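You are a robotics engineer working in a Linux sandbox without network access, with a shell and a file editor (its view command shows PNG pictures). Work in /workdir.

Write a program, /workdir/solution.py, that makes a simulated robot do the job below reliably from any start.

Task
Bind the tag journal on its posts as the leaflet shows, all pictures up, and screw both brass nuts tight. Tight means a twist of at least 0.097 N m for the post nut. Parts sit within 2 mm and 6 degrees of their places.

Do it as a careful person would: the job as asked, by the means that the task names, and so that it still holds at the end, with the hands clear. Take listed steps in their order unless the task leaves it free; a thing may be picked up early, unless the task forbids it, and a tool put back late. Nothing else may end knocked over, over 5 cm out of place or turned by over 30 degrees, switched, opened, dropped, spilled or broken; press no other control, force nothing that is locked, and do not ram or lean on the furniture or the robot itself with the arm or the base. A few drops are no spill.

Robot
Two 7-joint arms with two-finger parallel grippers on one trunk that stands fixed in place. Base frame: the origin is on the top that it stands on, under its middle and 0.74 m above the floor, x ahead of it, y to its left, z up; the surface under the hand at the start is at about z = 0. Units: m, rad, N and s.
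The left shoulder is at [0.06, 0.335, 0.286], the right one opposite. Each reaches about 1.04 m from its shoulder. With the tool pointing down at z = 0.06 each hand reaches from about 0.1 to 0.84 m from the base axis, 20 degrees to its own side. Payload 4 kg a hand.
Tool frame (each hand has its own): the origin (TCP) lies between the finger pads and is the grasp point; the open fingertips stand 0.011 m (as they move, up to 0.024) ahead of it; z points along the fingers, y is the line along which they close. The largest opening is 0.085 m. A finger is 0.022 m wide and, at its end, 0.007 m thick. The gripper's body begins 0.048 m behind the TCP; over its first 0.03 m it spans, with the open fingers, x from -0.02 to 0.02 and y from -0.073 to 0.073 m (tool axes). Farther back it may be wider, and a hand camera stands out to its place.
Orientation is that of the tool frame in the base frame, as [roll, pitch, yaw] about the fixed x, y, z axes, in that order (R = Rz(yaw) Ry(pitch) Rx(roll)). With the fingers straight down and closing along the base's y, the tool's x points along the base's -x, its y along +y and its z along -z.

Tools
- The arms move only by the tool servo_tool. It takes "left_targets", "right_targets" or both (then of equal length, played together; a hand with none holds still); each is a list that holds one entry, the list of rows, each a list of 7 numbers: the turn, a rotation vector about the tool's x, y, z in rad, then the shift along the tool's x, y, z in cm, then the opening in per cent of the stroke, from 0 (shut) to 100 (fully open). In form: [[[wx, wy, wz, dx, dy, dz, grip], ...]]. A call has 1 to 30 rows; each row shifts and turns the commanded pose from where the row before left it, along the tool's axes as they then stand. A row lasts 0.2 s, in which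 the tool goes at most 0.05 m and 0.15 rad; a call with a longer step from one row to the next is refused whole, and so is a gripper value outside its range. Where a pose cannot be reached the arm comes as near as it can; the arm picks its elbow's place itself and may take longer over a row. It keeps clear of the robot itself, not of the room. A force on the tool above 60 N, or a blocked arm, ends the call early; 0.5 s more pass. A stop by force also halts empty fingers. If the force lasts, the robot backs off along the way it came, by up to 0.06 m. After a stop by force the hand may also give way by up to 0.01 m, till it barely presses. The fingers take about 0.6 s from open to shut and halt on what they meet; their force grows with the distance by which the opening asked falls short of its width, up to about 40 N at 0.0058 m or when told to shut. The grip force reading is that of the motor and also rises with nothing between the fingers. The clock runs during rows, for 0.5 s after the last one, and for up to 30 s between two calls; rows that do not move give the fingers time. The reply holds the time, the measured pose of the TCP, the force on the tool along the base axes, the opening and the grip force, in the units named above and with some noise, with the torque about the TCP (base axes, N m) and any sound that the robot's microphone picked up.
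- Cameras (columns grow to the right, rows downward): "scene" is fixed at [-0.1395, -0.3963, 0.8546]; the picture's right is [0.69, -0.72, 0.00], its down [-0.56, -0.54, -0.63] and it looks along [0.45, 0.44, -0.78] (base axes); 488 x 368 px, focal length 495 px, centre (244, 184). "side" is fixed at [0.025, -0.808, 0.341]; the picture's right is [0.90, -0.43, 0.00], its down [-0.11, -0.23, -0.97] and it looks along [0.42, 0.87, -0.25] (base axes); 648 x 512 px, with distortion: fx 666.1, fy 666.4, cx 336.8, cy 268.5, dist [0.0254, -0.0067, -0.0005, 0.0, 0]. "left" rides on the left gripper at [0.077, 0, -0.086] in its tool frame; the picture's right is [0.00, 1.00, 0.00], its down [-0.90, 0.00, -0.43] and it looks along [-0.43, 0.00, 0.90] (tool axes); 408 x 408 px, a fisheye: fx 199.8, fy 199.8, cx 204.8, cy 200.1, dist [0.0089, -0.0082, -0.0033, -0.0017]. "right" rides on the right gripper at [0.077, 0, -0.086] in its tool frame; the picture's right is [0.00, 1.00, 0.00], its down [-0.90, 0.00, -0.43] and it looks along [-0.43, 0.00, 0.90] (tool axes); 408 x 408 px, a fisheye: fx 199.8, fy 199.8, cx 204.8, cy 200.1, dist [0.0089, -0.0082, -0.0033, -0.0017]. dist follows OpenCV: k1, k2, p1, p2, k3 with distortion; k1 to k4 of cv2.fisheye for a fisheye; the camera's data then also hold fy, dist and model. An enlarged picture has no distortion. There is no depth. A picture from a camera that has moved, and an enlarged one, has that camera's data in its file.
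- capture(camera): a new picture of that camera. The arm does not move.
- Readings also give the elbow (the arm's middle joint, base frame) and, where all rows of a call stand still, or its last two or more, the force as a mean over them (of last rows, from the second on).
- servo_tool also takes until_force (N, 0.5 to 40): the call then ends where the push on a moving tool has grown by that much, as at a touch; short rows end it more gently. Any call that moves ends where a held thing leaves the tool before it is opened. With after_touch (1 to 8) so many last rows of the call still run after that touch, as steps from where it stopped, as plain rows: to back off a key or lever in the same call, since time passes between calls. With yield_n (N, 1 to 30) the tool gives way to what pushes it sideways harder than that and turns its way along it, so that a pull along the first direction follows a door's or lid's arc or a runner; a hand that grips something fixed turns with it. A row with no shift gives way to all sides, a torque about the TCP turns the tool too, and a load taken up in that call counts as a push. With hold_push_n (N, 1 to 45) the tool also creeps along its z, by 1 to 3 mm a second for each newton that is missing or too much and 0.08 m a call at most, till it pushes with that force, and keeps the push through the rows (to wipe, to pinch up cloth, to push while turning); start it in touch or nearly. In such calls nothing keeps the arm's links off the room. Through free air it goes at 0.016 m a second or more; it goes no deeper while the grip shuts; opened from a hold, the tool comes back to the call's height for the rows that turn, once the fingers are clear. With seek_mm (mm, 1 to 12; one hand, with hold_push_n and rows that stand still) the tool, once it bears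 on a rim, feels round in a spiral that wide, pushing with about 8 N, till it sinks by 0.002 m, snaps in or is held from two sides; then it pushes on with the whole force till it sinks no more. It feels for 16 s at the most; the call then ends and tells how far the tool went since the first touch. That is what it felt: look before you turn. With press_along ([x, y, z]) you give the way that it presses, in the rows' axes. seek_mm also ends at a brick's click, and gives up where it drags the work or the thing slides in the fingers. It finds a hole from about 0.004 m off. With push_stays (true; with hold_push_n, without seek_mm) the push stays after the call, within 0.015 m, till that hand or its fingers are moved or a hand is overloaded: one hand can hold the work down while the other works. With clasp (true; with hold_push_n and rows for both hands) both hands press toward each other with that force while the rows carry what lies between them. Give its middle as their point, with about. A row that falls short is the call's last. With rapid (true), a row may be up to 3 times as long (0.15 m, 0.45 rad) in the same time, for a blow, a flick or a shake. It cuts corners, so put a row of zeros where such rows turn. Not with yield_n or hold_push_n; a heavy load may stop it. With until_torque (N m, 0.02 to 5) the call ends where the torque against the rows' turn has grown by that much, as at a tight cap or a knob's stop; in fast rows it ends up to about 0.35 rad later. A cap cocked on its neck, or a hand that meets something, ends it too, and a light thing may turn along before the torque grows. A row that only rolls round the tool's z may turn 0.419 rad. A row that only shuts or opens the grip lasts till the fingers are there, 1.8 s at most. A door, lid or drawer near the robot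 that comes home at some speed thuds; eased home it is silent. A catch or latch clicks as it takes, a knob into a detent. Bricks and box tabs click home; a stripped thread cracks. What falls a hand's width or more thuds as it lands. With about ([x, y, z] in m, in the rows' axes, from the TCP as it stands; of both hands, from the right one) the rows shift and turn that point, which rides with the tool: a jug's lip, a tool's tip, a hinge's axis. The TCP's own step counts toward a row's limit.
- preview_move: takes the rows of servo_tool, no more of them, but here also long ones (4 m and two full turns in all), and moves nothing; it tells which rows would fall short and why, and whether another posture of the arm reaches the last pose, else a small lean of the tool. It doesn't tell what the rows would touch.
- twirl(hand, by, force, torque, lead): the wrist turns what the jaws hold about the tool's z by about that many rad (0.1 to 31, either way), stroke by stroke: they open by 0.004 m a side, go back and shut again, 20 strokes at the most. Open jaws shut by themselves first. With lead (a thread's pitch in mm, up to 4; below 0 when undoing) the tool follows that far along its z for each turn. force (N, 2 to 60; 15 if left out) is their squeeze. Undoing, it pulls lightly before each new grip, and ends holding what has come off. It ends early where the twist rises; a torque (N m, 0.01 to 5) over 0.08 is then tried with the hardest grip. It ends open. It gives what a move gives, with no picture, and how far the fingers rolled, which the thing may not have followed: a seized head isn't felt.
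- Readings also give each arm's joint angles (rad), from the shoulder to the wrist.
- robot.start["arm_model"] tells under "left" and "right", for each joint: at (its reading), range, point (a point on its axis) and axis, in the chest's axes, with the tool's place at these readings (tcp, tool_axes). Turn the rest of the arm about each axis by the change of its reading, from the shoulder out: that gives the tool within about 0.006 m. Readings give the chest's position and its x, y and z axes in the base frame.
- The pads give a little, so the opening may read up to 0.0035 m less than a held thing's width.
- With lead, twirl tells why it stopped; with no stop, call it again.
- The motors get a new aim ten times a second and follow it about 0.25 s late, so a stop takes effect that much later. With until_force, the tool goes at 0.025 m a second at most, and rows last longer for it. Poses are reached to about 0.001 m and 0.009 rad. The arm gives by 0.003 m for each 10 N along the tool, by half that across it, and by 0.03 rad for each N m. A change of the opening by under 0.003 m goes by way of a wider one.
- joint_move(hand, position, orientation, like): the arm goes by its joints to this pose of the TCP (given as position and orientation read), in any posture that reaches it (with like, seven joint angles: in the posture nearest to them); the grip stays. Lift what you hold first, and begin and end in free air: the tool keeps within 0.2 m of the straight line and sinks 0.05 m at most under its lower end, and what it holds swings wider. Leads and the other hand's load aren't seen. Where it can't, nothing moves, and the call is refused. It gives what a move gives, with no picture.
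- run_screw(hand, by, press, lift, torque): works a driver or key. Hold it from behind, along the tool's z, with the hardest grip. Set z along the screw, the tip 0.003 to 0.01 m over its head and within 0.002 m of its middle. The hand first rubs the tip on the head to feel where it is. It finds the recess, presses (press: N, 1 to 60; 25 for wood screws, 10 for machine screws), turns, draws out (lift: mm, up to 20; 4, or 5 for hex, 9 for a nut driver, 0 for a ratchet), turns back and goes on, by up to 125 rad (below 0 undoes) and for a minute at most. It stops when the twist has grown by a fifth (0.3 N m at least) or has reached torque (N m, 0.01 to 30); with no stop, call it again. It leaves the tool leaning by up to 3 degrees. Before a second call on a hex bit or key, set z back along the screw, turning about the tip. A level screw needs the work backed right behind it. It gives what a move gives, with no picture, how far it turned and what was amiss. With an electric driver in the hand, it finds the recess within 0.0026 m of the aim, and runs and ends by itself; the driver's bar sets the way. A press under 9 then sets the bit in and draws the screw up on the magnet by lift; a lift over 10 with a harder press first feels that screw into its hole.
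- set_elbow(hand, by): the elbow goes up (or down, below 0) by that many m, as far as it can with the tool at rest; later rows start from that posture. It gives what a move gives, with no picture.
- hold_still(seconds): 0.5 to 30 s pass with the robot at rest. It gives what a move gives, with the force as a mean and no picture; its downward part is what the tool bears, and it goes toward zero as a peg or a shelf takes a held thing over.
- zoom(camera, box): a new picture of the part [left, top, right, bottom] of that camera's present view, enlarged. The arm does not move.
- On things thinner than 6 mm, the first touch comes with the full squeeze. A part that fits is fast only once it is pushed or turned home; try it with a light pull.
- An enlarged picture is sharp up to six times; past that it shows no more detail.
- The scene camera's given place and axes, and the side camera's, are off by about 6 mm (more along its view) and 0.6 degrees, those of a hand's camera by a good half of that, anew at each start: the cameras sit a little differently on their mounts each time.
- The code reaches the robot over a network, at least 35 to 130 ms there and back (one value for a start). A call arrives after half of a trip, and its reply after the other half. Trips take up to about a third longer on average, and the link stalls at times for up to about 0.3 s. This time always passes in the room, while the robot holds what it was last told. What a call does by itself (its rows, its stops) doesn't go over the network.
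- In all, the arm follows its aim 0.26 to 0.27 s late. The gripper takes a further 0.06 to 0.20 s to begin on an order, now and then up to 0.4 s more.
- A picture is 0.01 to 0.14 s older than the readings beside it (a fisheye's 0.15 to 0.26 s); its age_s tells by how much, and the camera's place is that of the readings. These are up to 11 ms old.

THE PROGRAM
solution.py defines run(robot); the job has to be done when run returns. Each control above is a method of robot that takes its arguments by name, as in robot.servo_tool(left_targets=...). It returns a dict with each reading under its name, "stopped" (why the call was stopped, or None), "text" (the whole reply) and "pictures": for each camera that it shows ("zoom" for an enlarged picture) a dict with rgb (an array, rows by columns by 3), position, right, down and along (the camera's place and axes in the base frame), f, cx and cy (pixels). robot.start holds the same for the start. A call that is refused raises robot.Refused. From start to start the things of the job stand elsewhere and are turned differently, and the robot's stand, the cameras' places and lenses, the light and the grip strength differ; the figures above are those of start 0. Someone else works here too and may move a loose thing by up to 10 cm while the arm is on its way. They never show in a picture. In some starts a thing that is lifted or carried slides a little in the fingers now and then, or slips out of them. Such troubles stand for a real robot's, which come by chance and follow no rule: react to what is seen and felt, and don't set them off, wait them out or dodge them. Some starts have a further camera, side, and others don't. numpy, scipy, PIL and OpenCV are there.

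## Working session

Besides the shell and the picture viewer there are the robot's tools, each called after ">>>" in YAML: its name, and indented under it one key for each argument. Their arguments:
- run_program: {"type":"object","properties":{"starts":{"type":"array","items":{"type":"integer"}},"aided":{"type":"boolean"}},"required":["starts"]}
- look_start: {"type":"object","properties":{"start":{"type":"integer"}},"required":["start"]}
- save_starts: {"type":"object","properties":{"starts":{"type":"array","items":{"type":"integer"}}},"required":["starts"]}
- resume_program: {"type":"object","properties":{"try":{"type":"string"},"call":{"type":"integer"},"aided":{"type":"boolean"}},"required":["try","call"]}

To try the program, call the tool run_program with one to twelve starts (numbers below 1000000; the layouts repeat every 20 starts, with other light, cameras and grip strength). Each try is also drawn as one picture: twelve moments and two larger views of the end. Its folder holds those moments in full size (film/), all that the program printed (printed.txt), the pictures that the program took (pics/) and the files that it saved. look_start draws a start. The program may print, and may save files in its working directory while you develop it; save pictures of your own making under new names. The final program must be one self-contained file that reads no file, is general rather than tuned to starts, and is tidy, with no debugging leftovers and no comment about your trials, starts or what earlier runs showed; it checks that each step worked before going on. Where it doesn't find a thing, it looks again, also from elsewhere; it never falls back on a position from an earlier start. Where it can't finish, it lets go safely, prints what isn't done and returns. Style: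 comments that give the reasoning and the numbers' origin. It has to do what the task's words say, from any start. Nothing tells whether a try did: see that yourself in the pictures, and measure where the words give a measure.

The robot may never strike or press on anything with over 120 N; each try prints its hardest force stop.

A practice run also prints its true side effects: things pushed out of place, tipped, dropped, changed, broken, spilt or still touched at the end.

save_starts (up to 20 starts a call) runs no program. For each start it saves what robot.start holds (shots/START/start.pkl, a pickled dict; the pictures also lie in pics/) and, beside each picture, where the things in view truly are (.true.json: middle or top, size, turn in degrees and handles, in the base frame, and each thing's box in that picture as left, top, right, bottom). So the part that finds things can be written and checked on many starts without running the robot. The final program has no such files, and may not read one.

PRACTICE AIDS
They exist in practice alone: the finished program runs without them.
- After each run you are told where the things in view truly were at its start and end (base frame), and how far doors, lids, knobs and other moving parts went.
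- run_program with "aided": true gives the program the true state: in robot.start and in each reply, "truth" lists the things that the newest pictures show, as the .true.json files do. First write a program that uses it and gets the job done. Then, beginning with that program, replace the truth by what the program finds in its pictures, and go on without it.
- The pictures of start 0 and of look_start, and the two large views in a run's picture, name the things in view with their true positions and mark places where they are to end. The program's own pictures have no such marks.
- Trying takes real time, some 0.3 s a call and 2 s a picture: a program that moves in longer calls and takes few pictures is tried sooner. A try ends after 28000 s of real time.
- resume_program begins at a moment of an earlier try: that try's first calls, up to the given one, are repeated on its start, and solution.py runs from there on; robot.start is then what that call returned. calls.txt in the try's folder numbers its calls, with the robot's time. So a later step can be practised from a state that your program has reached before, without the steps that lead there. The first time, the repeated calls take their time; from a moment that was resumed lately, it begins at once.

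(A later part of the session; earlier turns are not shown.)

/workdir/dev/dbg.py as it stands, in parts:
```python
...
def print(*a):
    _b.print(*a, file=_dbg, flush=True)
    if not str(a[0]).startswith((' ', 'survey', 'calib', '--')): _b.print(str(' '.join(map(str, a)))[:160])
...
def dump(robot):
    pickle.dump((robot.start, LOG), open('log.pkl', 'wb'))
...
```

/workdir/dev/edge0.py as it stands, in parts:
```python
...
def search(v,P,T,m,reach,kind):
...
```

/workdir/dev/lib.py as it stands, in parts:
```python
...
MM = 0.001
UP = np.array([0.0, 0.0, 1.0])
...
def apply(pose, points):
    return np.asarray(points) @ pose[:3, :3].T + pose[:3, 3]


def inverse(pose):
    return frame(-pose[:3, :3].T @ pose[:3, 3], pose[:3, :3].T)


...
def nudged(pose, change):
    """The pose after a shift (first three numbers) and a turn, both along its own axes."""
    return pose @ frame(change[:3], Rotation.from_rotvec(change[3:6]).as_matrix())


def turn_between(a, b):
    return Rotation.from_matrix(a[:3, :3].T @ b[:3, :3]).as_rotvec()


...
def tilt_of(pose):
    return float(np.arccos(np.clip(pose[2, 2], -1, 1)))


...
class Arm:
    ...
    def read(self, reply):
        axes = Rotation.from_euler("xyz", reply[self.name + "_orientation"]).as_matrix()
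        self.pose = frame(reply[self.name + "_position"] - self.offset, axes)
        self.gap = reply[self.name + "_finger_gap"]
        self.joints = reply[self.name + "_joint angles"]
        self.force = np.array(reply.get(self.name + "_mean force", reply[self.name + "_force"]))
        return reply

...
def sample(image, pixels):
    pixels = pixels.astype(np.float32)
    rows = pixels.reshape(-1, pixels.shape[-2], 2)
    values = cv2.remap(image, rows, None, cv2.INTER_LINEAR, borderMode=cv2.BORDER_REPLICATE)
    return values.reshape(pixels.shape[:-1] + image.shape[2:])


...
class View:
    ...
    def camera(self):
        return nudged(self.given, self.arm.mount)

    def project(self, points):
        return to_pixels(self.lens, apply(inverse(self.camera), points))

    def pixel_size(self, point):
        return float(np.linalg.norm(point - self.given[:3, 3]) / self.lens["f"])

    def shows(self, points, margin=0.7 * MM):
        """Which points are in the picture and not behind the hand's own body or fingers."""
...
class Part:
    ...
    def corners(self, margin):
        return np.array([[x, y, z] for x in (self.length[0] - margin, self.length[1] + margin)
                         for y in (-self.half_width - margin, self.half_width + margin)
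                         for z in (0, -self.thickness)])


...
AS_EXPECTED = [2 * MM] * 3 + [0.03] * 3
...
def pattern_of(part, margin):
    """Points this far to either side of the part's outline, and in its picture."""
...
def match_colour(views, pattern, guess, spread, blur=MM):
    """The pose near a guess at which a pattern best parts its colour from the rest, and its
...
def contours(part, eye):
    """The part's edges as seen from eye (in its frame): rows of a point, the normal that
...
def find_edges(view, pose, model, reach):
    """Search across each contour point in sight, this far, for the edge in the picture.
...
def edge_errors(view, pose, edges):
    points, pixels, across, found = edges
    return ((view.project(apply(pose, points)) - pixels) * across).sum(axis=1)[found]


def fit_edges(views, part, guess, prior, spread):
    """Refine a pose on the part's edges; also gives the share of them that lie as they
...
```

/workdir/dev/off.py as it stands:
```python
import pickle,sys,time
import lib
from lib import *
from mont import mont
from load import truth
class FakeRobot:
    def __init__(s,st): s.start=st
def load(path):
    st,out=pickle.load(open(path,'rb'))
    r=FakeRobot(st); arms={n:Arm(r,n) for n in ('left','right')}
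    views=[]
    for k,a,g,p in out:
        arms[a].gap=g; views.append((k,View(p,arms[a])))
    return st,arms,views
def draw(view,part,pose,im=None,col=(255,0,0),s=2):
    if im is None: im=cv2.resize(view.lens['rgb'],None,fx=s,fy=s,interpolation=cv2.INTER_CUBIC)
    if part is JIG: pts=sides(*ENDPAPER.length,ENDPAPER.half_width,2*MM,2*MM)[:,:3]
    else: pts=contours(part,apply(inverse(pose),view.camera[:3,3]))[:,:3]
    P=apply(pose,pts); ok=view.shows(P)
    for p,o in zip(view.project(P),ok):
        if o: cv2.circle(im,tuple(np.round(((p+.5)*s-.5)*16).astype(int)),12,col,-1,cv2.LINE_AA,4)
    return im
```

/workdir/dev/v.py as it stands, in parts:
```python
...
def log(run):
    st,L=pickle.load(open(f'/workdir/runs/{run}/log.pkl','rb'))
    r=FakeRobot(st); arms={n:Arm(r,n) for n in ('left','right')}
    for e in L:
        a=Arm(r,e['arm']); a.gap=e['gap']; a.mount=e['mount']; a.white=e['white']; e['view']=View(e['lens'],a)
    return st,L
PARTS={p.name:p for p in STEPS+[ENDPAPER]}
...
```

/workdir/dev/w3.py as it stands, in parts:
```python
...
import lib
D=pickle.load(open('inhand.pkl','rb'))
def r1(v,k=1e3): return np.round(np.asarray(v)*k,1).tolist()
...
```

```bash
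cd /workdir/dev && cat > w4.py <<'E'
import sys,pickle
from v import *
import lib
D=pickle.load(open('inhand.pkl','rb'))
def r1(v,k=1e3): return np.round(np.asarray(v)*k,1).tolist()
def ds(g,p):
    d=inverse(g)@p; return f"{r1(d[:3,3])} {r1(Rotation.from_matrix(d[:3,:3]).as_rotvec(),57.3)[0]}".replace(' ','').ljust(21)
def fit(views, part, guess, prior, spread, reaches):
    pose = guess
    pixels = [view.pixel_size(guess[:3, 3]) for view in views]
    for reach in np.array(reaches)*MM:
        edges = [find_edges(view, pose, contours(part, apply(inverse(pose), view.camera[:3, 3])), reach) for view in views]
        def errors(change):
            trial = nudged(pose, change)
            drift = np.r_[apply(inverse(prior), trial[:3, 3]), turn_between(prior, trial)]
            return np.concatenate([edge_errors(view, trial, found) for view, found in zip(views, edges)] + [drift / spread])
        change = least_squares(errors, np.zeros(6), loss="cauchy", x_scale=MM, f_scale=max(reach / max(pixels) / 4, 0.5), max_nfev=25).x
        pose = nudged(pose, change)
    return pose, min((abs(edge_errors(view, pose, found)) < max(0.25 * MM / pixel, 0.7)).sum() / len(found[0]) for view, found, pixel in zip(views, edges, pixels))
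for run,k,name,v,g in D:
    part=PARTS[name]
    if not part.is_strip or run<'03': continue
    sp=np.array(AS_EXPECTED); sp[4]=.005
    rough,sc=match_colour([v],pattern_of(part,2*MM),g,sp)
    o=[]
    for st,re in ((rough,(2.5,1.5,.8,.5)),(rough,(.8,.8,.5)),(g,(.8,.8,.5)),(g,(1.2,.8,.5))):
        p,q=fit([v],part,st,g,sp,re); o.append(f"{q:.2f} {ds(g,p)}")
    print(run[9:].ljust(2),str(k).ljust(3),name[0],ds(g,rough),'|','|'.join(o))
E
time python3 w4.py
```

```text
0  33  s [0.2,-0.5,-0.1]0.4    | 0.76 [0.4,-3.5,6.1]-5.5   |0.93 [-0.0,-0.2,0.7]-1.4  |0.93 [-0.0,-0.2,0.6]-1.4  |0.93 [-0.0,-0.2,0.6]-1.4  
0  46  s [0.2,-0.6,0.2]0.8     | 1.00 [-0.0,0.8,-0.8]0.9   |0.87 [-0.0,0.2,0.0]0.2    |1.00 [-0.0,0.7,-0.8]0.9   |1.00 [-0.0,0.8,-0.8]0.9   
0  60  s [0.2,-0.7,0.3]1.1     | 0.88 [0.2,-1.7,3.4]-2.3   |0.66 [0.4,-5.2,7.0]-2.9   |0.99 [0.1,0.8,-0.2]0.4    |0.88 [0.2,-1.7,3.3]-2.3   
0  89  s [0.5,-0.8,-0.2]0.6    | 0.75 [0.2,-3.2,4.5]-3.9   |0.93 [0.4,-1.0,1.3]-1.5   |0.90 [0.4,-1.1,1.4]-1.5   |0.79 [0.2,-3.1,4.4]-3.7   
0  104 l [-0.2,-1.4,0.2]2.8    | 0.99 [-0.2,-0.4,0.4]2.6   |0.99 [-0.2,-0.4,0.4]2.6   |0.99 [-0.2,-0.4,0.4]2.6   |0.99 [-0.2,-0.4,0.4]2.6   
15 35  s [0.1,-1.1,-0.1]0.8    | 0.68 [0.6,-5.4,7.9]-6.0   |0.96 [0.1,-1.2,1.0]-0.6   |0.96 [0.1,-1.2,1.0]-0.6   |0.96 [0.1,-1.2,1.0]-0.6   
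15 49  s [0.2,-0.7,0.1]0.8     | 0.88 [0.2,-1.8,3.2]-2.5   |0.86 [0.2,-1.8,3.3]-2.5   |1.00 [-0.1,0.6,-0.5]0.5   |0.88 [0.2,-1.8,3.2]-2.5   
15 63  s [-0.2,-0.9,-0.1]0.6   | 0.76 [-0.3,-3.0,4.6]-4.0  |0.94 [-0.5,0.3,-0.7]-0.0  |0.94 [-0.5,0.3,-0.7]-0.0  |0.77 [-0.3,-3.0,4.7]-4.0  
15 76  s [-0.3,-1.4,-0.4]0.5   | 0.99 [-0.6,-0.8,-0.5]0.1  |0.99 [-0.6,-0.8,-0.5]0.2  |0.57 [-0.0,-5.3,8.5]-8.5  |0.99 [-0.6,-0.8,-0.5]0.2  
15 90  l [-0.2,-1.4,-0.2]1.6   | 0.97 [-0.2,-0.3,-1.1]2.6  |0.97 [-0.2,-0.3,-1.1]2.6  |0.75 [-0.2,1.1,-1.7]0.7   |0.75 [-0.2,1.1,-1.7]0.7   
19 32  s [0.1,-0.6,0.2]0.9     | 0.95 [0.1,-0.4,1.2]-0.4   |0.95 [0.1,-0.4,1.2]-0.4   |0.95 [0.0,-0.4,1.2]-0.4   |0.95 [0.1,-0.4,1.2]-0.4   
19 46  s [0.4,-1.1,-0.3]0.7    | 0.97 [0.3,-0.7,0.2]-0.3   |0.97 [0.3,-0.7,0.2]-0.3   |0.97 [0.3,-0.7,0.2]-0.3   |0.97 [0.3,-0.7,0.2]-0.3   
19 73  s [0.3,-0.4,0.1]0.7     | 0.99 [0.2,1.6,-1.7]1.2    |0.99 [0.2,1.6,-1.7]1.2    |0.99 [0.2,1.6,-1.7]1.2    |0.99 [0.2,1.6,-1.7]1.2    
19 87  s [0.6,0.2,0.8]1.0      | 0.93 [0.6,1.1,1.0]-0.1    |0.69 [0.6,-1.4,3.1]0.9    |0.45 [0.5,-0.0,-0.3]0.0   |0.42 [0.5,-0.0,-0.3]-0.1  
19 102 l [0.3,-0.7,-0.2]1.1    | 0.99 [0.4,0.3,-0.2]-0.0   |0.69 [0.3,-0.7,0.2]1.3    |0.99 [0.4,0.3,-0.2]-0.0   |0.99 [0.4,0.3,-0.2]-0.0   
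22 33  s [0.2,-1.1,-0.1]0.7    | 0.74 [0.3,-2.4,3.2]-2.7   |0.99 [-0.0,0.4,-1.3]0.7   |0.99 [-0.0,0.4,-1.3]0.7   |0.79 [0.3,-2.3,3.0]-2.6   
22 49  s [0.4,-0.8,-0.1]0.5    | 1.00 [0.2,0.5,-0.7]-0.1   |1.00 [0.2,0.5,-0.7]-0.1   |1.00 [0.2,0.5,-0.7]-0.1   |1.00 [0.2,0.5,-0.7]-0.1   
22 61  s [0.1,-1.1,-0.1]0.8    | 0.92 [0.2,-1.6,2.1]-1.7   |0.89 [0.2,-1.6,2.1]-1.7   |1.00 [0.0,0.8,-1.8]1.4    |1.00 [0.0,0.8,-1.8]1.4    
22 75  s [-0.1,-1.0,0.0]0.8    | 0.92 [-0.2,-1.5,2.1]-1.5  |0.92 [-0.2,-1.5,2.1]-1.5  |0.92 [-0.2,-1.5,2.1]-1.5  |0.92 [-0.2,-1.5,2.1]-1.5  
22 89  l [-0.2,-1.1,0.4]1.8    | 0.99 [-0.2,-0.9,0.9]1.8   |0.99 [-0.2,-0.8,0.9]1.8   |0.99 [-0.2,-0.9,0.9]1.8   |1.00 [-0.2,-0.8,0.9]1.8   
24 35  s [0.1,0.6,1.2]1.0      | 0.71 [0.8,-3.1,9.2]-6.5   |0.61 [0.1,-1.1,3.8]0.4    |0.38 [-0.2,-0.7,1.1]-0.1  |0.40 [-0.2,-0.1,0.8]-1.1  
24 55  s [0.1,-0.1,0.1]0.6     | 0.99 [0.1,0.8,-0.0]-0.4   |0.99 [0.1,0.8,-0.0]-0.4   |0.99 [0.1,0.8,-0.0]-0.4   |0.99 [0.1,0.8,-0.0]-0.4   
24 69  s [0.3,-0.6,-0.1]0.4    | 1.00 [-0.0,0.7,-1.1]0.2   |1.00 [-0.0,0.7,-1.1]0.2   |1.00 [-0.0,0.7,-1.1]0.2   |1.00 [-0.0,0.7,-1.1]0.2   
24 84  s [-0.0,-0.9,-0.1]0.6   | 1.00 [-0.3,0.5,-1.2]0.7   |1.00 [-0.3,0.5,-1.2]0.7   |1.00 [-0.3,0.5,-1.2]0.7   |1.00 [-0.3,0.5,-1.2]0.7   
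24 98  s [0.1,-0.3,0.4]0.8     | 1.00 [-0.3,1.3,-1.0]1.3   |1.00 [-0.3,1.3,-1.0]1.3   |1.00 [-0.3,1.3,-1.0]1.3   |1.00 [-0.3,1.3,-1.0]1.3   
24 112 l [0.3,-2.0,-0.6]2.5    | 1.00 [0.2,-0.7,-0.7]2.4   |1.00 [0.2,-0.7,-0.7]2.4   |0.70 [0.3,1.4,-1.3]0.3    |0.71 [0.3,1.4,-1.3]0.3    
28 35  s [0.5,-0.5,0.1]0.9     | 0.66 [1.0,-3.3,6.1]-4.6   |0.94 [0.4,0.9,-0.5]0.2    |0.94 [0.4,0.8,-0.4]0.2    |0.94 [0.4,0.8,-0.4]0.2    
28 55  s [0.6,-0.9,-0.0]1.0    | 0.65 [1.0,-4.1,6.5]-4.9   |1.00 [0.2,1.2,-1.8]1.3    |1.00 [0.2,1.2,-1.8]1.3    |1.00 [0.2,1.2,-1.8]1.3    
28 75  s [0.4,0.4,1.1]1.1      | 0.66 [0.9,-3.6,8.6]-5.3   |0.97 [0.1,1.7,0.6]0.5     |0.48 [0.0,0.4,-0.6]0.1    |0.67 [0.1,0.5,0.3]3.8     
28 96  s [0.4,-0.8,-0.1]0.8    | 0.58 [1.1,-5.7,9.1]-7.0   |1.00 [0.1,1.3,-1.8]0.8    |0.99 [0.1,1.2,-1.7]0.7    |0.99 [0.1,1.2,-1.7]0.7    
28 113 s [0.3,-0.7,0.4]1.0     | 0.98 [-0.0,0.2,0.6]-0.4   |0.64 [-0.0,-0.5,0.6]1.2   |0.98 [-0.0,0.2,0.6]-0.4   |0.98 [0.0,0.2,0.6]-0.4    
28 126 s [0.3,-0.5,0.8]1.2     | 0.62 [0.9,-4.7,8.9]-5.8   |0.98 [0.1,1.1,0.0]0.7     |0.98 [0.1,1.1,0.0]0.7     |0.98 [0.1,1.1,-0.0]0.7    
28 147 s [0.3,-1.6,0.6]1.8     | 0.64 [0.8,-5.5,8.1]-3.9   |0.98 [-0.1,0.5,-1.7]3.9   |0.97 [-0.1,0.6,-1.7]3.9   |0.98 [-0.1,0.6,-1.7]3.9   
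28 163 s [0.2,-1.1,-0.2]0.7    | 0.55 [0.4,-3.7,4.8]-4.2   |0.92 [-0.2,-0.4,-0.0]-0.6 |0.92 [-0.2,-0.4,-0.0]-0.6 |0.92 [-0.2,-0.4,-0.0]-0.6 
28 184 s [0.6,-0.6,0.2]0.8     | 0.58 [1.1,-3.8,6.2]-4.7   |0.97 [0.2,1.4,-1.4]1.0    |0.97 [0.2,1.4,-1.4]1.0    |0.97 [0.2,1.4,-1.4]1.0    
28 201 l [-0.2,-0.5,-0.7]0.8   | 0.99 [-0.3,1.3,-1.4]0.1   |0.64 [-0.0,-0.8,-0.2]1.8  |0.99 [-0.3,1.3,-1.4]0.1   |0.99 [-0.3,1.3,-1.4]0.1   
31 43  s [-0.7,-0.8,-0.2]0.5   | 0.97 [-1.0,-0.1,-0.3]-0.1 |0.97 [-1.0,-0.1,-0.3]-0.1 |0.91 [-0.8,-2.3,3.3]-2.8  |0.90 [-0.8,-2.2,3.3]-2.8  
31 55  s [-0.6,-0.9,-0.3]0.4   | 0.85 [-0.6,-2.8,3.9]-3.7  |0.85 [-0.6,-2.8,3.9]-3.7  |0.84 [-0.6,-2.8,3.9]-3.7  |0.84 [-0.6,-2.8,3.9]-3.7  
31 85  s [-0.9,-0.3,0.3]0.8    | 0.96 [-1.1,-0.0,1.4]-1.1  |0.62 [-1.2,-2.0,3.0]-0.2  |0.64 [-0.5,0.0,1.4]-1.1   |0.96 [-1.1,-0.0,1.4]-1.1  
31 100 s [-0.8,-1.4,-0.3]0.7   | 0.67 [-0.6,-5.5,7.5]-5.9  |0.97 [-1.1,-0.5,-0.9]0.8  |0.53 [-0.3,-0.3,-0.3]-1.1 |0.74 [-0.5,-5.5,7.5]-5.9  
31 116 l [-1.1,-0.2,-0.5]0.4   | 0.99 [-1.1,0.9,-0.7]-0.7  |0.99 [-1.1,0.9,-0.7]-0.7  |0.99 [-1.1,0.9,-0.7]-0.7  |0.99 [-1.1,0.9,-0.7]-0.7  
34 32  s [-0.4,-0.9,-0.3]0.6   | 0.95 [-0.6,-0.5,0.8]-1.5  |0.63 [-0.7,-2.2,1.9]-0.0  |0.95 [-0.6,-0.5,0.8]-1.5  |0.95 [-0.6,-0.5,0.8]-1.5  
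34 46  s [-0.3,-0.8,0.2]1.1    | 0.94 [-0.4,1.2,-1.4]1.6   |0.91 [-0.4,0.5,-0.3]0.7   |0.89 [-0.4,0.6,-0.5]0.8   |0.87 [-0.4,0.7,-0.7]1.0   
34 63  s [-0.4,-0.9,0.0]1.0    | 0.92 [-0.5,0.4,-0.2]0.3   |0.94 [-0.5,0.4,-0.2]0.3   |0.93 [-0.5,-0.3,0.9]-0.6  |0.95 [-0.5,0.3,-0.1]0.2   
34 77  s [-0.3,-1.7,-0.5]0.7   | 0.78 [-0.4,-4.0,4.4]-3.5  |0.95 [-0.6,-0.8,-0.9]0.7  |0.56 [-0.4,-2.9,5.6]-1.9  |0.66 [-0.4,-3.0,4.3]-5.3  
34 107 l [-0.1,-0.6,-0.4]0.8   | 0.99 [-0.2,0.4,-0.7]0.3   |0.99 [-0.2,0.4,-0.7]0.3   |0.99 [-0.2,0.4,-0.7]0.3   |0.99 [-0.2,0.4,-0.7]0.3   
real	0m13.490s
user	0m12.604s
sys	0m0.781s
```

```bash
cd /workdir && ls shots/0/pics | head; python3 -c "
import json;d=json.load(open('shots/0/pics/000_scene.true.json'));print(json.dumps(d)[:900])"; for s in 0 15 19 22 24 28 31 34; do echo "== $s"; python3 - <<E
import re
L=open('/workdir/runs/030_start$s/debug.txt').read().split('\n')
i=0
while i<len(L):
    if L[i].startswith('  jig#'):
        j=i+1; fit=None; ev=[]
        while j<len(L) and not L[j].startswith(('    gap','Trouble','--','  held')):
            if 'fit#' in L[j]: 
                m=re.search(r'(left|right) (\S+).* q=(\S+) .*\| d (.*)',L[j])
                if m: ev.append('F '+m[2][:4]+m[3]+m[4].replace(' ',''))
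            elif 'until_force' in L[j]:
                m=re.search(r'at \[(.*?)\].*goal \[(.*?)\]',L[j]); ev.append(str(round(float(m[1].split(',')[2]),1)))
            j+=1
        if ev: print(' '.join(ev)[:200])
        i=j
    else: i+=1
E
done
```

```text
000_left.json
000_left.png
000_left.true.json
000_right.json
000_right.png
000_right.true.json
000_scene.json
000_scene.png
000_scene.true.json
000_side.json
{"time_s": 0.0, "things": [{"name": "page block", "centre": [0.268, 0.195, 0.019], "size": [0.113, 0.054, 0.007], "yaw": -89.0, "tilt": 0, "foot_top_z": [0.016, 0.023], "box": [149, 155, 200, 193]}, {"name": "spacer strip", "centre": [0.268, -0.15, 0.018], "size": [0.014, 0.054, 0.003], "yaw": -90.0, "tilt": 0, "foot_top_z": [0.016, 0.019], "box": [283, 257, 306, 280]}, {"name": "page block", "centre": [0.388, 0.342, 0.019], "size": [0.113, 0.054, 0.007], "yaw": -89.0, "tilt": 0, "foot_top_z": [0.016, 0.023], "box": [148, 100, 193, 131]}, {"name": "spacer strip", "centre": [0.268, -0.196, 0.018], "size": [0.014, 0.054, 0.003], "yaw": -90.0, "tilt": 0, "foot_top_z": [0.016, 0.019], "box": [302, 272, 325, 296]}, {"name": "page block", "centre": [0.264, 0.338, 0.019], "size": [0.113, 0.054, 0.007], "yaw": -89.0, "tilt": 0, "foot_top_z": [0.016, 0.023], "box": [108, 125, 155, 160]}, {"name":
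== 0
F pink0.90[1.1,-0.1,0.4]rpy[-0.0,-0.1,-0.7] 49.9
F spac0.76[0.4,-3.5,6.1]rpy[-5.5,0.1,0.5] 92.4 92.3 92.1 90.9 90.4 81.6 F spac0.98[-0.4,4.4,-4.7]rpy[0.8,-0.0,-0.4] 89.9 81.4 81.2 77.1 58.6
F yell0.77[0.4,-0.1,-0.1]rpy[-0.3,0.0,-0.2] 86.3 77.3 55.4
F spac1.00[-0.0,0.8,-0.8]rpy[0.9,-0.0,0.1] 82.3 82.8 64.8
F blue0.86[-0.1,-0.1,0.5]rpy[-0.4,0.2,-0.1] 87.9 79.2 63.6
F spac0.88[0.2,-1.7,3.4]rpy[-2.3,-0.0,0.3] 91.2 90.4 82.1 81.1 70.6
F oran0.76[0.1,-0.1,0.6]rpy[0.3,-0.7,-0.2] 71.6
F spac0.75[0.2,-3.2,4.5]rpy[-3.9,0.1,-0.3] 91.5 91.0 90.4 90.1 90.0 90.1 F spac0.82[0.4,2.2,-2.1]rpy[-0.7,0.1,0.4] 90.2 81.3
F fron0.85[-1.1,0.1,-0.5]rpy[-0.3,-0.2,0.1] 79.9 73.2
F leat0.99[-0.2,-0.4,0.4]rpy[2.6,-0.1,0.1] 85.2
== 15
F pink0.98[-0.4,-0.0,-0.7]rpy[0.1,-0.3,-0.0] 50.1
F spac0.68[0.6,-5.4,7.9]rpy[-6.0,0.1,0.4] F spac0.67[0.6,-5.4,7.9]rpy[-6.1,0.1,0.4] 92.3 90.6 89.8 89.2 89.2 89.2 F spac0.98[-0.5,6.1,-7.7]rpy[1.2,-0.1,-0.6] 88.5 57.5
F yell0.96[-0.2,-0.4,-0.5]rpy[0.2,-0.0,0.1] 86.0 77.7 55.4
F spac0.88[0.2,-1.8,3.2]rpy[-2.5,0.1,0.1] 91.0 86.4 64.0
F blue0.97[0.4,-0.1,0.1]rpy[0.3,0.1,0.1] 77.6 62.3
F spac0.76[-0.3,-3.0,4.6]rpy[-4.0,0.1,0.9] 92.3 92.3 91.9 91.7 91.5 91.6 F spac1.00[-0.1,3.5,-4.9]rpy[2.7,-0.0,-0.8] 71.6
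F oran0.89[0.9,0.3,0.5]rpy[-0.1,-0.1,-0.3] 76.8 69.1
F spac0.99[-0.6,-0.8,-0.5]rpy[0.1,-0.0,-0.2] 82.3 82.3 78.3
F fron0.88[0.9,0.1,0.2]rpy[0.3,-0.2,-0.1] 76.7
F leat0.97[-0.2,-0.3,-1.1]rpy[2.6,-0.0,-0.1] 83.4
== 19
F pink0.83[-0.1,-0.0,0.2]rpy[0.1,-0.5,-0.0] 51.4
F spac0.95[0.1,-0.4,1.2]rpy[-0.4,-0.0,-0.2] 82.1 82.2 81.8 81.7 57.8
F yell0.79[1.8,0.2,0.5]rpy[-0.5,-0.7,-0.1] 76.9 54.4
F spac0.97[0.3,-0.7,0.2]rpy[-0.3,-0.1,0.0] 81.8 64.5
F blue0.75[0.4,0.5,-0.3]rpy[0.0,0.1,0.3] 78.3 78.1 61.6
F spac0.99[0.2,1.6,-1.7]rpy[1.2,-0.1,-0.1] 91.7 71.6
F oran0.73[-0.1,0.2,-0.4]rpy[-0.6,-0.4,-0.1] 78.2 68.5
F spac0.93[0.6,1.1,1.0]rpy[-0.1,0.1,-0.1] 81.0
F fron0.90[0.2,0.2,0.7]rpy[-0.3,0.3,-0.3] 85.6 76.5
F leat0.99[0.4,0.3,-0.2]rpy[-0.0,3.5,0.1] 91.9 85.1
== 22
F pink0.99[0.1,-0.0,-0.3]rpy[-0.0,-0.2,-0.3] 50.1
F spac0.74[0.3,-2.4,3.2]rpy[-2.7,0.0,0.2] 93.1 92.9 92.8 83.5 83.4 76.0 F spac0.91[-0.0,0.6,-0.8]rpy[0.2,-0.0,-0.2] 92.3 82.3 58.3
F yell0.91[0.6,-0.4,0.7]rpy[-0.1,0.1,0.2] 55.2
F spac1.00[0.2,0.5,-0.7]rpy[-0.1,-0.1,-0.2] 81.9 64.6
F blue0.99[-0.0,-0.0,0.2]rpy[-0.0,0.0,-0.1] 63.6
F spac0.92[0.2,-1.6,2.1]rpy[-1.7,0.0,0.3] 91.2 82.1 74.5 70.5
F oran0.82[-0.3,0.1,0.4]rpy[-0.2,0.9,-0.6] 84.2 75.9 75.9 69.2
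F spac0.92[-0.2,-1.5,2.1]rpy[-1.5,0.0,0.1] 79.9
F fron0.93[-0.0,-0.1,-0.1]rpy[-0.1,-0.4,0.4] 80.9 78.6 75.9
F leat0.99[-0.2,-0.9,0.9]rpy[1.8,-0.0,-0.0] 83.0
== 24
F pink0.99[0.3,0.1,-0.4]rpy[-0.1,-0.3,-0.1] 49.9
F spac0.71[0.8,-3.1,9.2]rpy[-6.5,0.1,0.5] 89.7 89.5 89.4 89.5 89.5 84.1 F spac0.68[-0.2,0.3,-1.0]rpy[0.3,0.0,-0.1] F spac0.69[-0.2,0.4,-1.1]rpy[0.4,0.0,-0.1] 89.4 89.2 89.2 89.0 79.9 80.3
F spac0.99[0.1,0.8,-0.0]rpy[-0.4,0.0,0.2] 83.4 63.5 57.8
F yell0.88[0.8,-0.6,0.3]rpy[1.1,0.4,-0.3] 76.5 54.9
F spac1.00[-0.0,0.7,-1.1]rpy[0.2,-0.1,-0.2] 89.6 81.3 63.4
F blue0.95[-0.7,-0.0,-1.1]rpy[0.2,-0.3,0.4] 63.1
F spac1.00[-0.3,0.5,-1.2]rpy[0.7,-0.1,-0.2] 89.9 70.1
F oran0.82[0.9,-0.1,0.5]rpy[0.1,0.5,0.1] 76.2 68.8
F spac1.00[-0.3,1.3,-1.0]rpy[1.3,-0.0,-0.2] 85.5 81.6 77.0
F fron0.87[0.5,0.0,-0.2]rpy[-0.2,0.1,0.3] 72.5
F leat1.00[0.2,-0.7,-0.7]rpy[2.4,-0.2,0.3] 85.7
== 28
F pink0.95[-0.1,0.3,-0.2]rpy[-0.1,-0.2,-0.1] 85.1 77.4 50.1
F spac0.66[1.0,-3.3,6.1]rpy[-4.6,0.1,0.5] F spac0.66[1.0,-3.3,6.1]rpy[-4.6,0.1,0.5] 93.6 93.7 93.8 93.5 93.4 93.4 F spac0.77[-0.3,0.9,-0.8]rpy[0.1,0.1,-0.2] 93.5 93.1 93.0 92.4 92.1 83.2
F spac0.65[1.0,-4.1,6.5]rpy[-4.9,0.2,0.5] F spac0.66[1.0,-4.2,6.6]rpy[-4.9,0.2,0.5] 94.0 93.9 93.9 94.0 93.7 93.8 F spac0.72[-0.2,0.4,-0.5]rpy[0.1,0.1,-0.6] 93.7 93.7 93.6 93.4 93.2 92.9
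F spac0.66[0.9,-3.6,8.6]rpy[-5.3,0.1,0.5] F spac0.64[0.9,-3.7,8.7]rpy[-5.4,0.1,0.5] 91.8 91.6 91.3 91.6 91.7 91.6 F spac0.59[-0.3,-0.2,0.7]rpy[-0.7,0.1,-0.0] F spac0.59[-0.3,-0.3,0.8]rpy[-0.8,0.1,-0.0
F spac0.58[1.1,-5.7,9.1]rpy[-7.0,0.1,0.6] F spac0.58[1.1,-5.7,9.1]rpy[-7.1,0.1,0.6] 94.7 94.6 93.7 93.4 93.4 93.0 F spac0.56[-0.1,2.5,-2.4]rpy[-0.6,0.0,-0.3] F spac1.00[-0.8,8.5,-9.6]rpy[4.6,-0.1,-0.9
F yell0.83[-0.2,-0.5,0.3]rpy[0.3,-0.4,0.1] 76.5 55.1
F spac0.98[-0.0,0.2,0.6]rpy[-0.4,-0.1,-0.1] 79.9 63.4
F blue0.95[1.7,0.1,-0.3]rpy[0.3,-0.2,-0.6] 87.0 78.9 63.3
F spac0.62[0.9,-4.7,8.9]rpy[-5.8,0.1,0.6] F spac0.62[0.9,-4.7,8.9]rpy[-5.8,0.1,0.6] 92.3 92.0 92.3 92.1 91.9 91.8 F spac0.55[0.2,-0.8,0.8]rpy[-1.4,0.1,-0.2] F spac0.58[0.2,-1.0,1.1]rpy[-1.6,0.1,-0.2] 
F spac0.64[0.8,-5.5,8.1]rpy[-3.9,-0.1,0.2] F spac0.62[0.8,-5.5,8.1]rpy[-3.9,-0.1,0.2] 94.6 94.3 94.5 94.4 94.2 94.5 F spac0.90[-0.8,5.7,-8.4]rpy[6.4,-3.4,-1.1] 91.8 82.5 71.1
F oran0.77[0.1,-0.0,0.7]rpy[0.6,-0.0,0.2] 76.3 69.0
F spac0.55[0.4,-3.7,4.8]rpy[-4.2,-0.0,0.1] F spac0.55[0.7,-5.0,6.8]rpy[-5.4,0.0,0.3] 91.6 91.5 91.4 91.2 90.3 83.5 F spac0.58[-0.1,2.2,-1.8]rpy[-0.4,-0.0,0.0] F spac0.92[-0.5,4.9,-5.2]rpy[2.1,-0.0,-0.
F spac0.58[1.1,-3.8,6.2]rpy[-4.7,0.1,0.6] F spac0.57[1.1,-3.9,6.3]rpy[-4.8,0.1,0.6] 92.1 91.9 91.1 91.0 90.7 90.6 F spac0.64[-0.3,-0.4,0.7]rpy[-2.2,0.0,-0.0] F spac0.98[-1.2,5.7,-6.7]rpy[3.2,-0.0,-0.7
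F fron0.90[0.1,-0.5,-0.0]rpy[-0.1,-0.1,-0.1] 75.6
F leat0.99[-0.3,1.3,-1.4]rpy[0.1,-6.5,-0.3] 85.9
== 31
F pink0.95[-0.6,-0.2,-0.2]rpy[0.4,0.0,-0.1] 87.9 79.0 50.6
F spac0.97[-1.0,-0.1,-0.3]rpy[-0.1,-0.1,0.1] 91.2 82.8 56.8
F yell0.95[-0.1,-0.1,-0.1]rpy[-0.2,0.0,0.0] 78.5 77.6 55.6
F spac0.85[-0.6,-2.8,3.9]rpy[-3.7,0.0,0.9] 92.1 92.1 91.7 91.8 90.8 90.7 F spac0.97[-0.0,3.0,-3.9]rpy[0.9,-0.1,-0.9] 64.2
F blue0.85[1.2,-0.6,0.2]rpy[-0.1,-0.2,-0.1] 77.4 62.3
F spac0.96[-1.1,-0.0,1.4]rpy[-1.1,-0.0,0.2] 90.4 81.3 70.8
F oran0.83[-0.7,-0.6,0.9]rpy[-0.1,0.4,0.1] 76.9 69.0
F spac0.67[-0.6,-5.5,7.5]rpy[-5.9,0.1,1.1] F spac0.67[-0.6,-5.5,7.5]rpy[-5.9,0.1,1.1] 93.2 92.9 92.7 92.1 91.1 91.0 F spac0.88[-0.3,3.8,-4.2]rpy[0.0,-0.0,-0.6] 90.5 81.0
F fron0.84[0.0,-0.3,0.2]rpy[0.4,0.5,0.3] 85.3 77.0
F leat0.99[-1.1,0.9,-0.7]rpy[-0.7,-0.0,0.4] 83.1
== 34
F pink0.96[0.6,-0.1,-0.7]rpy[-0.5,0.2,-0.1] 50.7
F spac0.95[-0.6,-0.5,0.8]rpy[-1.5,-0.0,0.1] 56.5
F yell0.92[0.3,0.0,0.4]rpy[-0.5,-0.1,0.4] 75.3 55.3
F spac0.94[-0.4,1.2,-1.4]rpy[1.6,-0.1,0.1] 80.0 63.4
F blue0.85[-0.1,-0.4,0.2]rpy[0.2,-0.3,0.0] 83.8 75.4 75.1 61.9
F spac0.92[-0.5,0.4,-0.2]rpy[0.3,-0.0,-0.0] 69.9
F oran0.88[0.6,-0.3,0.4]rpy[0.1,4.1,0.1] 83.8 74.9 69.1
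F spac0.78[-0.4,-4.0,4.4]rpy[-3.5,0.1,0.8] 90.6 89.3 89.1 88.8 88.8 88.8 F spac0.89[-0.1,2.8,-3.4]rpy[0.0,-0.0,-0.5] 79.8
F fron0.77[0.4,-0.4,0.9]rpy[0.3,3.3,0.1] 74.5
F leat0.99[-0.2,0.4,-0.7]rpy[0.3,-0.0,0.1] 82.7
```

```bash
cd /workdir/dev && cat > w5.py <<'E'
import sys,pickle
from v import *
import lib
C=float(sys.argv[1]); MODE=sys.argv[2]
def find_edges2(view, pose, model, reach):
    model = model[view.shows(apply(pose, model[:, :3]))]
    points, kinds = model[:, :3], model[:, 6:]
    at = view.project(apply(pose, points))
    along = view.project(apply(pose, points + 1e-4 * np.cross(UP, model[:, 3:6]))) - at
    along /= np.linalg.norm(along, axis=1, keepdims=True)
    across = along[:, ::-1] * [1, -1]
    outward = view.project(apply(pose, points + 1e-4 * model[:, 3:6])) - at
    across *= np.sign((across * outward).sum(axis=1, keepdims=True))
    pixel = view.pixel_size(apply(pose, points.mean(axis=0)))
    span = max(reach / pixel, 1.5)
    steps = np.arange(-span - 5, span + 5, 0.25)
    lines = at[:, None] + steps[:, None] * across[:, None]
    profiles = sum(sample(view.rgb, lines + k * along[:, None]) for k in (-1, 0, 1)) / 3
    own = np.median(sample(view.rgb, view.project(apply(pose, points - 1.5 * MM * model[:, 3:6]))), axis=0)
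    away=np.linalg.norm(profiles - own, axis=2)
    leaving = gaussian_filter1d(away, 4, order=1) * 4
    ridge = gaussian_filter1d(profiles.mean(axis=2), 6, order=2, truncate=6) * 32
    response = np.where(kinds == 0, leaving, ridge * kinds)
    peaks = (response >= np.roll(response, 1, axis=1)) & (response > np.roll(response, -1, axis=1))
    merit = response * peaks * (abs(steps) <= span) * np.exp(-(steps / span) ** 2)
    if MODE=='a': m2=merit/np.where(kinds==0,away+C,1)
    if MODE=='b': m2=merit/np.where(kinds==0,np.roll(away,10,axis=1)+C,1)
    if MODE=='c': m2=merit/np.where(kinds==0,np.roll(np.maximum.accumulate(away,axis=1),10,axis=1)+C,1)
    if MODE=='d': m2=merit/np.where(kinds==0,np.roll(np.maximum.accumulate(away,axis=1),10,axis=1)**2+C*C,1)
    best = np.clip(m2.argmax(axis=1), 1, len(steps) - 2)
    before, top, after = (response[np.arange(len(at)), best + k] for k in (-1, 0, 1))
    offset = steps[best] + np.clip((before - after) / (before - 2 * top + after - 1e-9), -1, 1) / 8
    return points, at + offset[:, None] * across, across, merit.max(axis=1) > 0.8
if MODE!='0': lib.find_edges=find_edges2
D=pickle.load(open('inhand.pkl','rb'))
R=[]
for run,k,name,v,g in D:
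    part=PARTS[name]
    if not part.is_strip: continue
    sp=np.array(AS_EXPECTED); sp[4]=.005
    rough,sc=match_colour([v],pattern_of(part,2*MM),g,sp)
    p,q=lib.fit_edges([v],part,rough,g,sp); R.append((q,(inverse(g)@p)[2,3]*1e3))
R=np.array(R); print(MODE,C,'mean q',R[:,0].mean().round(3),'q<.9',(R[:,0]<.9).sum(),'z>2.5',(R[:,1]>2.5).sum(),len(R))
E
for m in "15 0" "15 a" "15 b" "15 c" "15 d" "30 d" "5 a" "5 b"; do python3 w5.py $m; done
```

```text
0 15.0 mean q 0.887 q<.9 23 z>2.5 20 64
a 15.0 mean q 0.945 q<.9 9 z>2.5 8 64
b 15.0 mean q 0.926 q<.9 13 z>2.5 11 64
c 15.0 mean q 0.948 q<.9 6 z>2.5 6 64
d 15.0 mean q 0.963 q<.9 5 z>2.5 2 64
d 30.0 mean q 0.935 q<.9 11 z>2.5 9 64
a 5.0 mean q 0.961 q<.9 5 z>2.5 3 64
b 5.0 mean q 0.947 q<.9 8 z>2.5 6 64
```

```bash
cd /workdir/dev && cat > w6.py <<'E'
# all logged locate groups of run 030 -> pickle
import sys,glob,pickle
from v import *
out=[]
for p in sorted(glob.glob('/workdir/runs/030*/log.pkl')+glob.glob('/workdir/runs/020*/log.pkl')):
    run=p.split('/')[-2]; st,L=log(run); k=0
    while k<len(L):
        e=L[k]
        if e['kind']!='locate' or e['q']==0: k+=1; continue
        n=2 if k+1<len(L) and L[k+1]['kind']=='locate' and L[k+1]['pose'] is e['pose'] else 1
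        sp=np.array(e['spread'])
        z=e['guess'][2,3]
        kind='hand' if z>.075 else 'stack' if sp[2]<.001 else 'rest%d'%n
        slid=abs(sp[0]-.006)<1e-9 or abs(sp[0]-.015)<1e-9 or abs(sp[0]-.012)<1e-9
        if not slid:
            part=PARTS[e['part']]
            if kind=='stack' and not part.is_strip: part=replace(part,hidden=.012)
            vs=[L[k+j]['view'] for j in range(n)]
            rough,sc=match_colour(vs,pattern_of(part,2*MM),e['guess'],sp)
            for v in vs: v.arm.robot=None; v.arm.lens=None; v.shares=None; v.rgb=None
            out.append((run,k,kind,part,vs,e['guess'],sp,rough))
        k+=n
pickle.dump(out,open('allfits.pkl','wb')); print(len(out))
E
time python3 w6.py; cat > w7.py <<'E'
import sys
src=open('w5.py').read().split("D=pickle")[0]; exec(src)
D=pickle.load(open('allfits.pkl','rb')); R={}; P=[]
for run,k,kind,part,vs,g,sp,rough in D:
    for v in vs: v.rgb=v.lens['rgb'].astype(np.float32)
    p,q=lib.fit_edges(vs,part,rough,g,sp); P.append((p,q))
    for v in vs: v.rgb=None
    R.setdefault((kind,'strip' if part.is_strip else 'page'),[]).append((q,p[2,3]*1e3 if kind[0]=='r' else (inverse(g)@p)[2,3]*1e3, tilt_of(p)*57.3))
pickle.dump(P,open(f'P_{MODE}{C}.pkl','wb'))
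for k in sorted(R):
    a=np.array(R[k]); print(MODE,C,k,len(a),'q',np.percentile(a[:,0],[0,10,50]).round(2),'z',np.percentile(a[:,1],[0,10,50,90,100]).round(1),'tilt',np.percentile(a[:,2],[50,90,100]).round(1))
E
(python3 w7.py 15 0 > a.txt; python3 w7.py 5 a >> a.txt) & (python3 w7.py 15 d > b.txt; python3 w7.py 10 a >> b.txt); wait; cat a.txt b.txt | sort -k3,4 -s
```

```text
643
0 15.0 ('hand', 'page') 55 q [0.72 0.76 0.88] z [-1.1 -0.5  0.2  0.7  0.9] tilt [0.4 1.  4.1]
a 5.0 ('hand', 'page') 55 q [0.72 0.76 0.88] z [-1.1 -0.5  0.2  0.7  0.9] tilt [0.4 1.  4.1]
d 15.0 ('hand', 'page') 55 q [0.72 0.76 0.88] z [-1.1 -0.5  0.2  0.7  0.9] tilt [0.4 1.  4.1]
a 10.0 ('hand', 'page') 55 q [0.72 0.76 0.88] z [-1.1 -0.5  0.2  0.7  0.9] tilt [0.4 1.  4.1]
0 15.0 ('hand', 'strip') 78 q [0.55 0.63 0.93] z [-8.4 -2.2  0.3  6.3  9.2] tilt [1.4 5.5 7.4]
a 5.0 ('hand', 'strip') 78 q [0.7  0.92 0.98] z [-10.1  -6.9  -0.8   0.6   7.5] tilt [1.2 5.3 8.5]
d 15.0 ('hand', 'strip') 78 q [0.85 0.93 0.98] z [-10.1  -6.9  -0.7   0.6   2.8] tilt [1.1 4.9 8.4]
a 10.0 ('hand', 'strip') 78 q [0.64 0.92 0.98] z [-10.1  -6.9  -0.7   1.    8.1] tilt [1.2 5.2 8.5]
0 15.0 ('rest1', 'page') 60 q [0.27 0.91 0.99] z [17.3 18.2 19.5 20.6 21.5] tilt [0.2 0.3 0.5]
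a 5.0 ('rest1', 'page') 60 q [0.27 0.91 0.99] z [17.3 18.2 19.5 20.6 21.5] tilt [0.2 0.3 0.5]
d 15.0 ('rest1', 'page') 60 q [0.27 0.91 0.99] z [17.3 18.2 19.5 20.6 21.5] tilt [0.2 0.3 0.5]
a 10.0 ('rest1', 'page') 60 q [0.27 0.91 0.99] z [17.3 18.2 19.5 20.6 21.5] tilt [0.2 0.3 0.5]
0 15.0 ('rest1', 'strip') 69 q [0.33 0.71 0.76] z [ 3.4  8.2 13.3 22.5 23.7] tilt [ 3.   9.1 10.2]
a 5.0 ('rest1', 'strip') 69 q [0.32 0.66 0.75] z [ 4.3  8.2 11.2 16.2 23.2] tilt [ 7.4  9.1 28.4]
d 15.0 ('rest1', 'strip') 69 q [0.33 0.66 0.75] z [ 6.5  8.2 11.2 15.6 23.2] tilt [ 7.2  9.  10.2]
a 10.0 ('rest1', 'strip') 69 q [0.34 0.66 0.76] z [ 5.   8.1 11.3 21.3 23.2] tilt [ 7.3  9.1 14. ]
0 15.0 ('rest2', 'page') 58 q [0.55 0.76 0.94] z [17.  18.1 19.3 20.6 21.3] tilt [0.3 0.5 0.9]
a 5.0 ('rest2', 'page') 58 q [0.55 0.76 0.94] z [17.  18.1 19.3 20.6 21.3] tilt [0.3 0.5 0.9]
d 15.0 ('rest2', 'page') 58 q [0.55 0.76 0.94] z [17.  18.1 19.3 20.6 21.3] tilt [0.3 0.5 0.9]
a 10.0 ('rest2', 'page') 58 q [0.55 0.76 0.94] z [17.  18.1 19.3 20.6 21.3] tilt [0.3 0.5 0.9]
0 15.0 ('rest2', 'strip') 67 q [0.36 0.46 0.58] z [16.5 17.1 19.1 20.2 22.1] tilt [0.5 2.9 7.2]
a 5.0 ('rest2', 'strip') 67 q [0.36 0.46 0.58] z [16.5 17.1 19.1 20.4 22.2] tilt [1.3 5.  7.3]
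d 15.0 ('rest2', 'strip') 67 q [0.34 0.45 0.56] z [16.5 17.1 19.1 20.4 22.2] tilt [2.4 5.2 7.1]
a 10.0 ('rest2', 'strip') 67 q [0.36 0.46 0.58] z [16.5 17.1 19.1 20.4 22.2] tilt [1.2 4.8 7.1]
0 15.0 ('stack', 'page') 203 q [0.73 0.89 0.97] z [-2.9 -0.9 -0.4  0.1  2.7] tilt [0.  0.2 2.1]
a 5.0 ('stack', 'page') 203 q [0.73 0.9  0.97] z [-1.2 -0.9 -0.4  0.1  2.8] tilt [0.  0.2 2.4]
d 15.0 ('stack', 'page') 203 q [0.73 0.89 0.97] z [-1.2 -0.9 -0.4  0.1  2.8] tilt [0.  0.2 2.4]
a 10.0 ('stack', 'page') 203 q [0.73 0.9  0.97] z [-1.2 -0.9 -0.4  0.1  2.9] tilt [0.  0.2 2.4]
0 15.0 ('stack', 'strip') 53 q [0.62 0.72 0.81] z [-4.3 -3.1 -2.1 -0.   6. ] tilt [0.  2.3 6.1]
a 5.0 ('stack', 'strip') 53 q [0.71 0.74 0.81] z [-4.3 -3.1 -2.4 -0.2  6. ] tilt [0.  2.2 4.5]
d 15.0 ('stack', 'strip') 53 q [0.71 0.74 0.77] z [-4.5 -3.7 -2.6 -0.2  6. ] tilt [0.  2.  6.1]
a 10.0 ('stack', 'strip') 53 q [0.71 0.74 0.81] z [-4.3 -3.1 -2.4 -0.2  6. ] tilt [0.  2.3 4.5]
real	2m27.578s
user	2m27.672s
sys	0m2.876s
```

```bash
cd /workdir/dev && cat > w8.py <<'E'
import sys,pickle
from v import *
D=pickle.load(open('allfits.pkl','rb')); P=pickle.load(open(sys.argv[1],'rb'))
idx=[i for i,d in enumerate(D) if d[2]==sys.argv[2] and d[3].is_strip]
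ims=[]
for i in idx[int(sys.argv[3])::int(sys.argv[4])][:int(sys.argv[5])]:
    run,k,kind,part,vs,g,sp,rough=D[i]; p,q=P[i]
    print(i,run,k,round(q,2),(p[:3,3]*1e3).round(1),round(tilt_of(p)*57.3,1))
    for v in vs:
        v.rgb=v.lens['rgb'].astype(np.float32)
        px=v.project(apply(p,part.corners(.004))); s=600/np.ptp(px,axis=0).max()
        im=(255*(cv2.resize(v.lens['rgb'],None,fx=s,fy=s,interpolation=cv2.INTER_CUBIC)/255.)**.6).astype(np.uint8)
        im=draw(v,part,p,im=im,s=s); lo=np.maximum(px.min(0)*s,0).astype(int); hi=(px.max(0)*s).astype(int)
        ims.append(im[lo[1]:hi[1],lo[0]:hi[0]])
rows=[ims[:len(ims)//2],ims[len(ims)//2:]]
rows=[np.hstack([np.pad(m,((0,610-m.shape[0]),(0,4),(0,0))) for m in r]) for r in rows]
W=max(r.shape[1] for r in rows)
cv2.imwrite('v1.png',np.vstack([np.pad(r,((0,0),(0,W-r.shape[1]),(0,0))) for r in rows])[...,::-1])
E
python3 w8.py P_d15.0.pkl rest2 2 11 6
```

```text
23 020_start1 53 0.58 [220.2 -67.2  17.2] 5.3
105 020_start3 36 0.51 [213.8 -48.8  19.5] 5.6
213 030_start15 31 0.53 [269.9 -68.5  17.6] 0.6
338 030_start22 45 0.53 [ 221.5 -147.9   19.3] 3.7
448 030_start28 51 0.63 [ 270.2 -168.1   20.5] 5.6
532 030_start31 39 0.55 [220.7 -64.7  19.2] 0.1
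```

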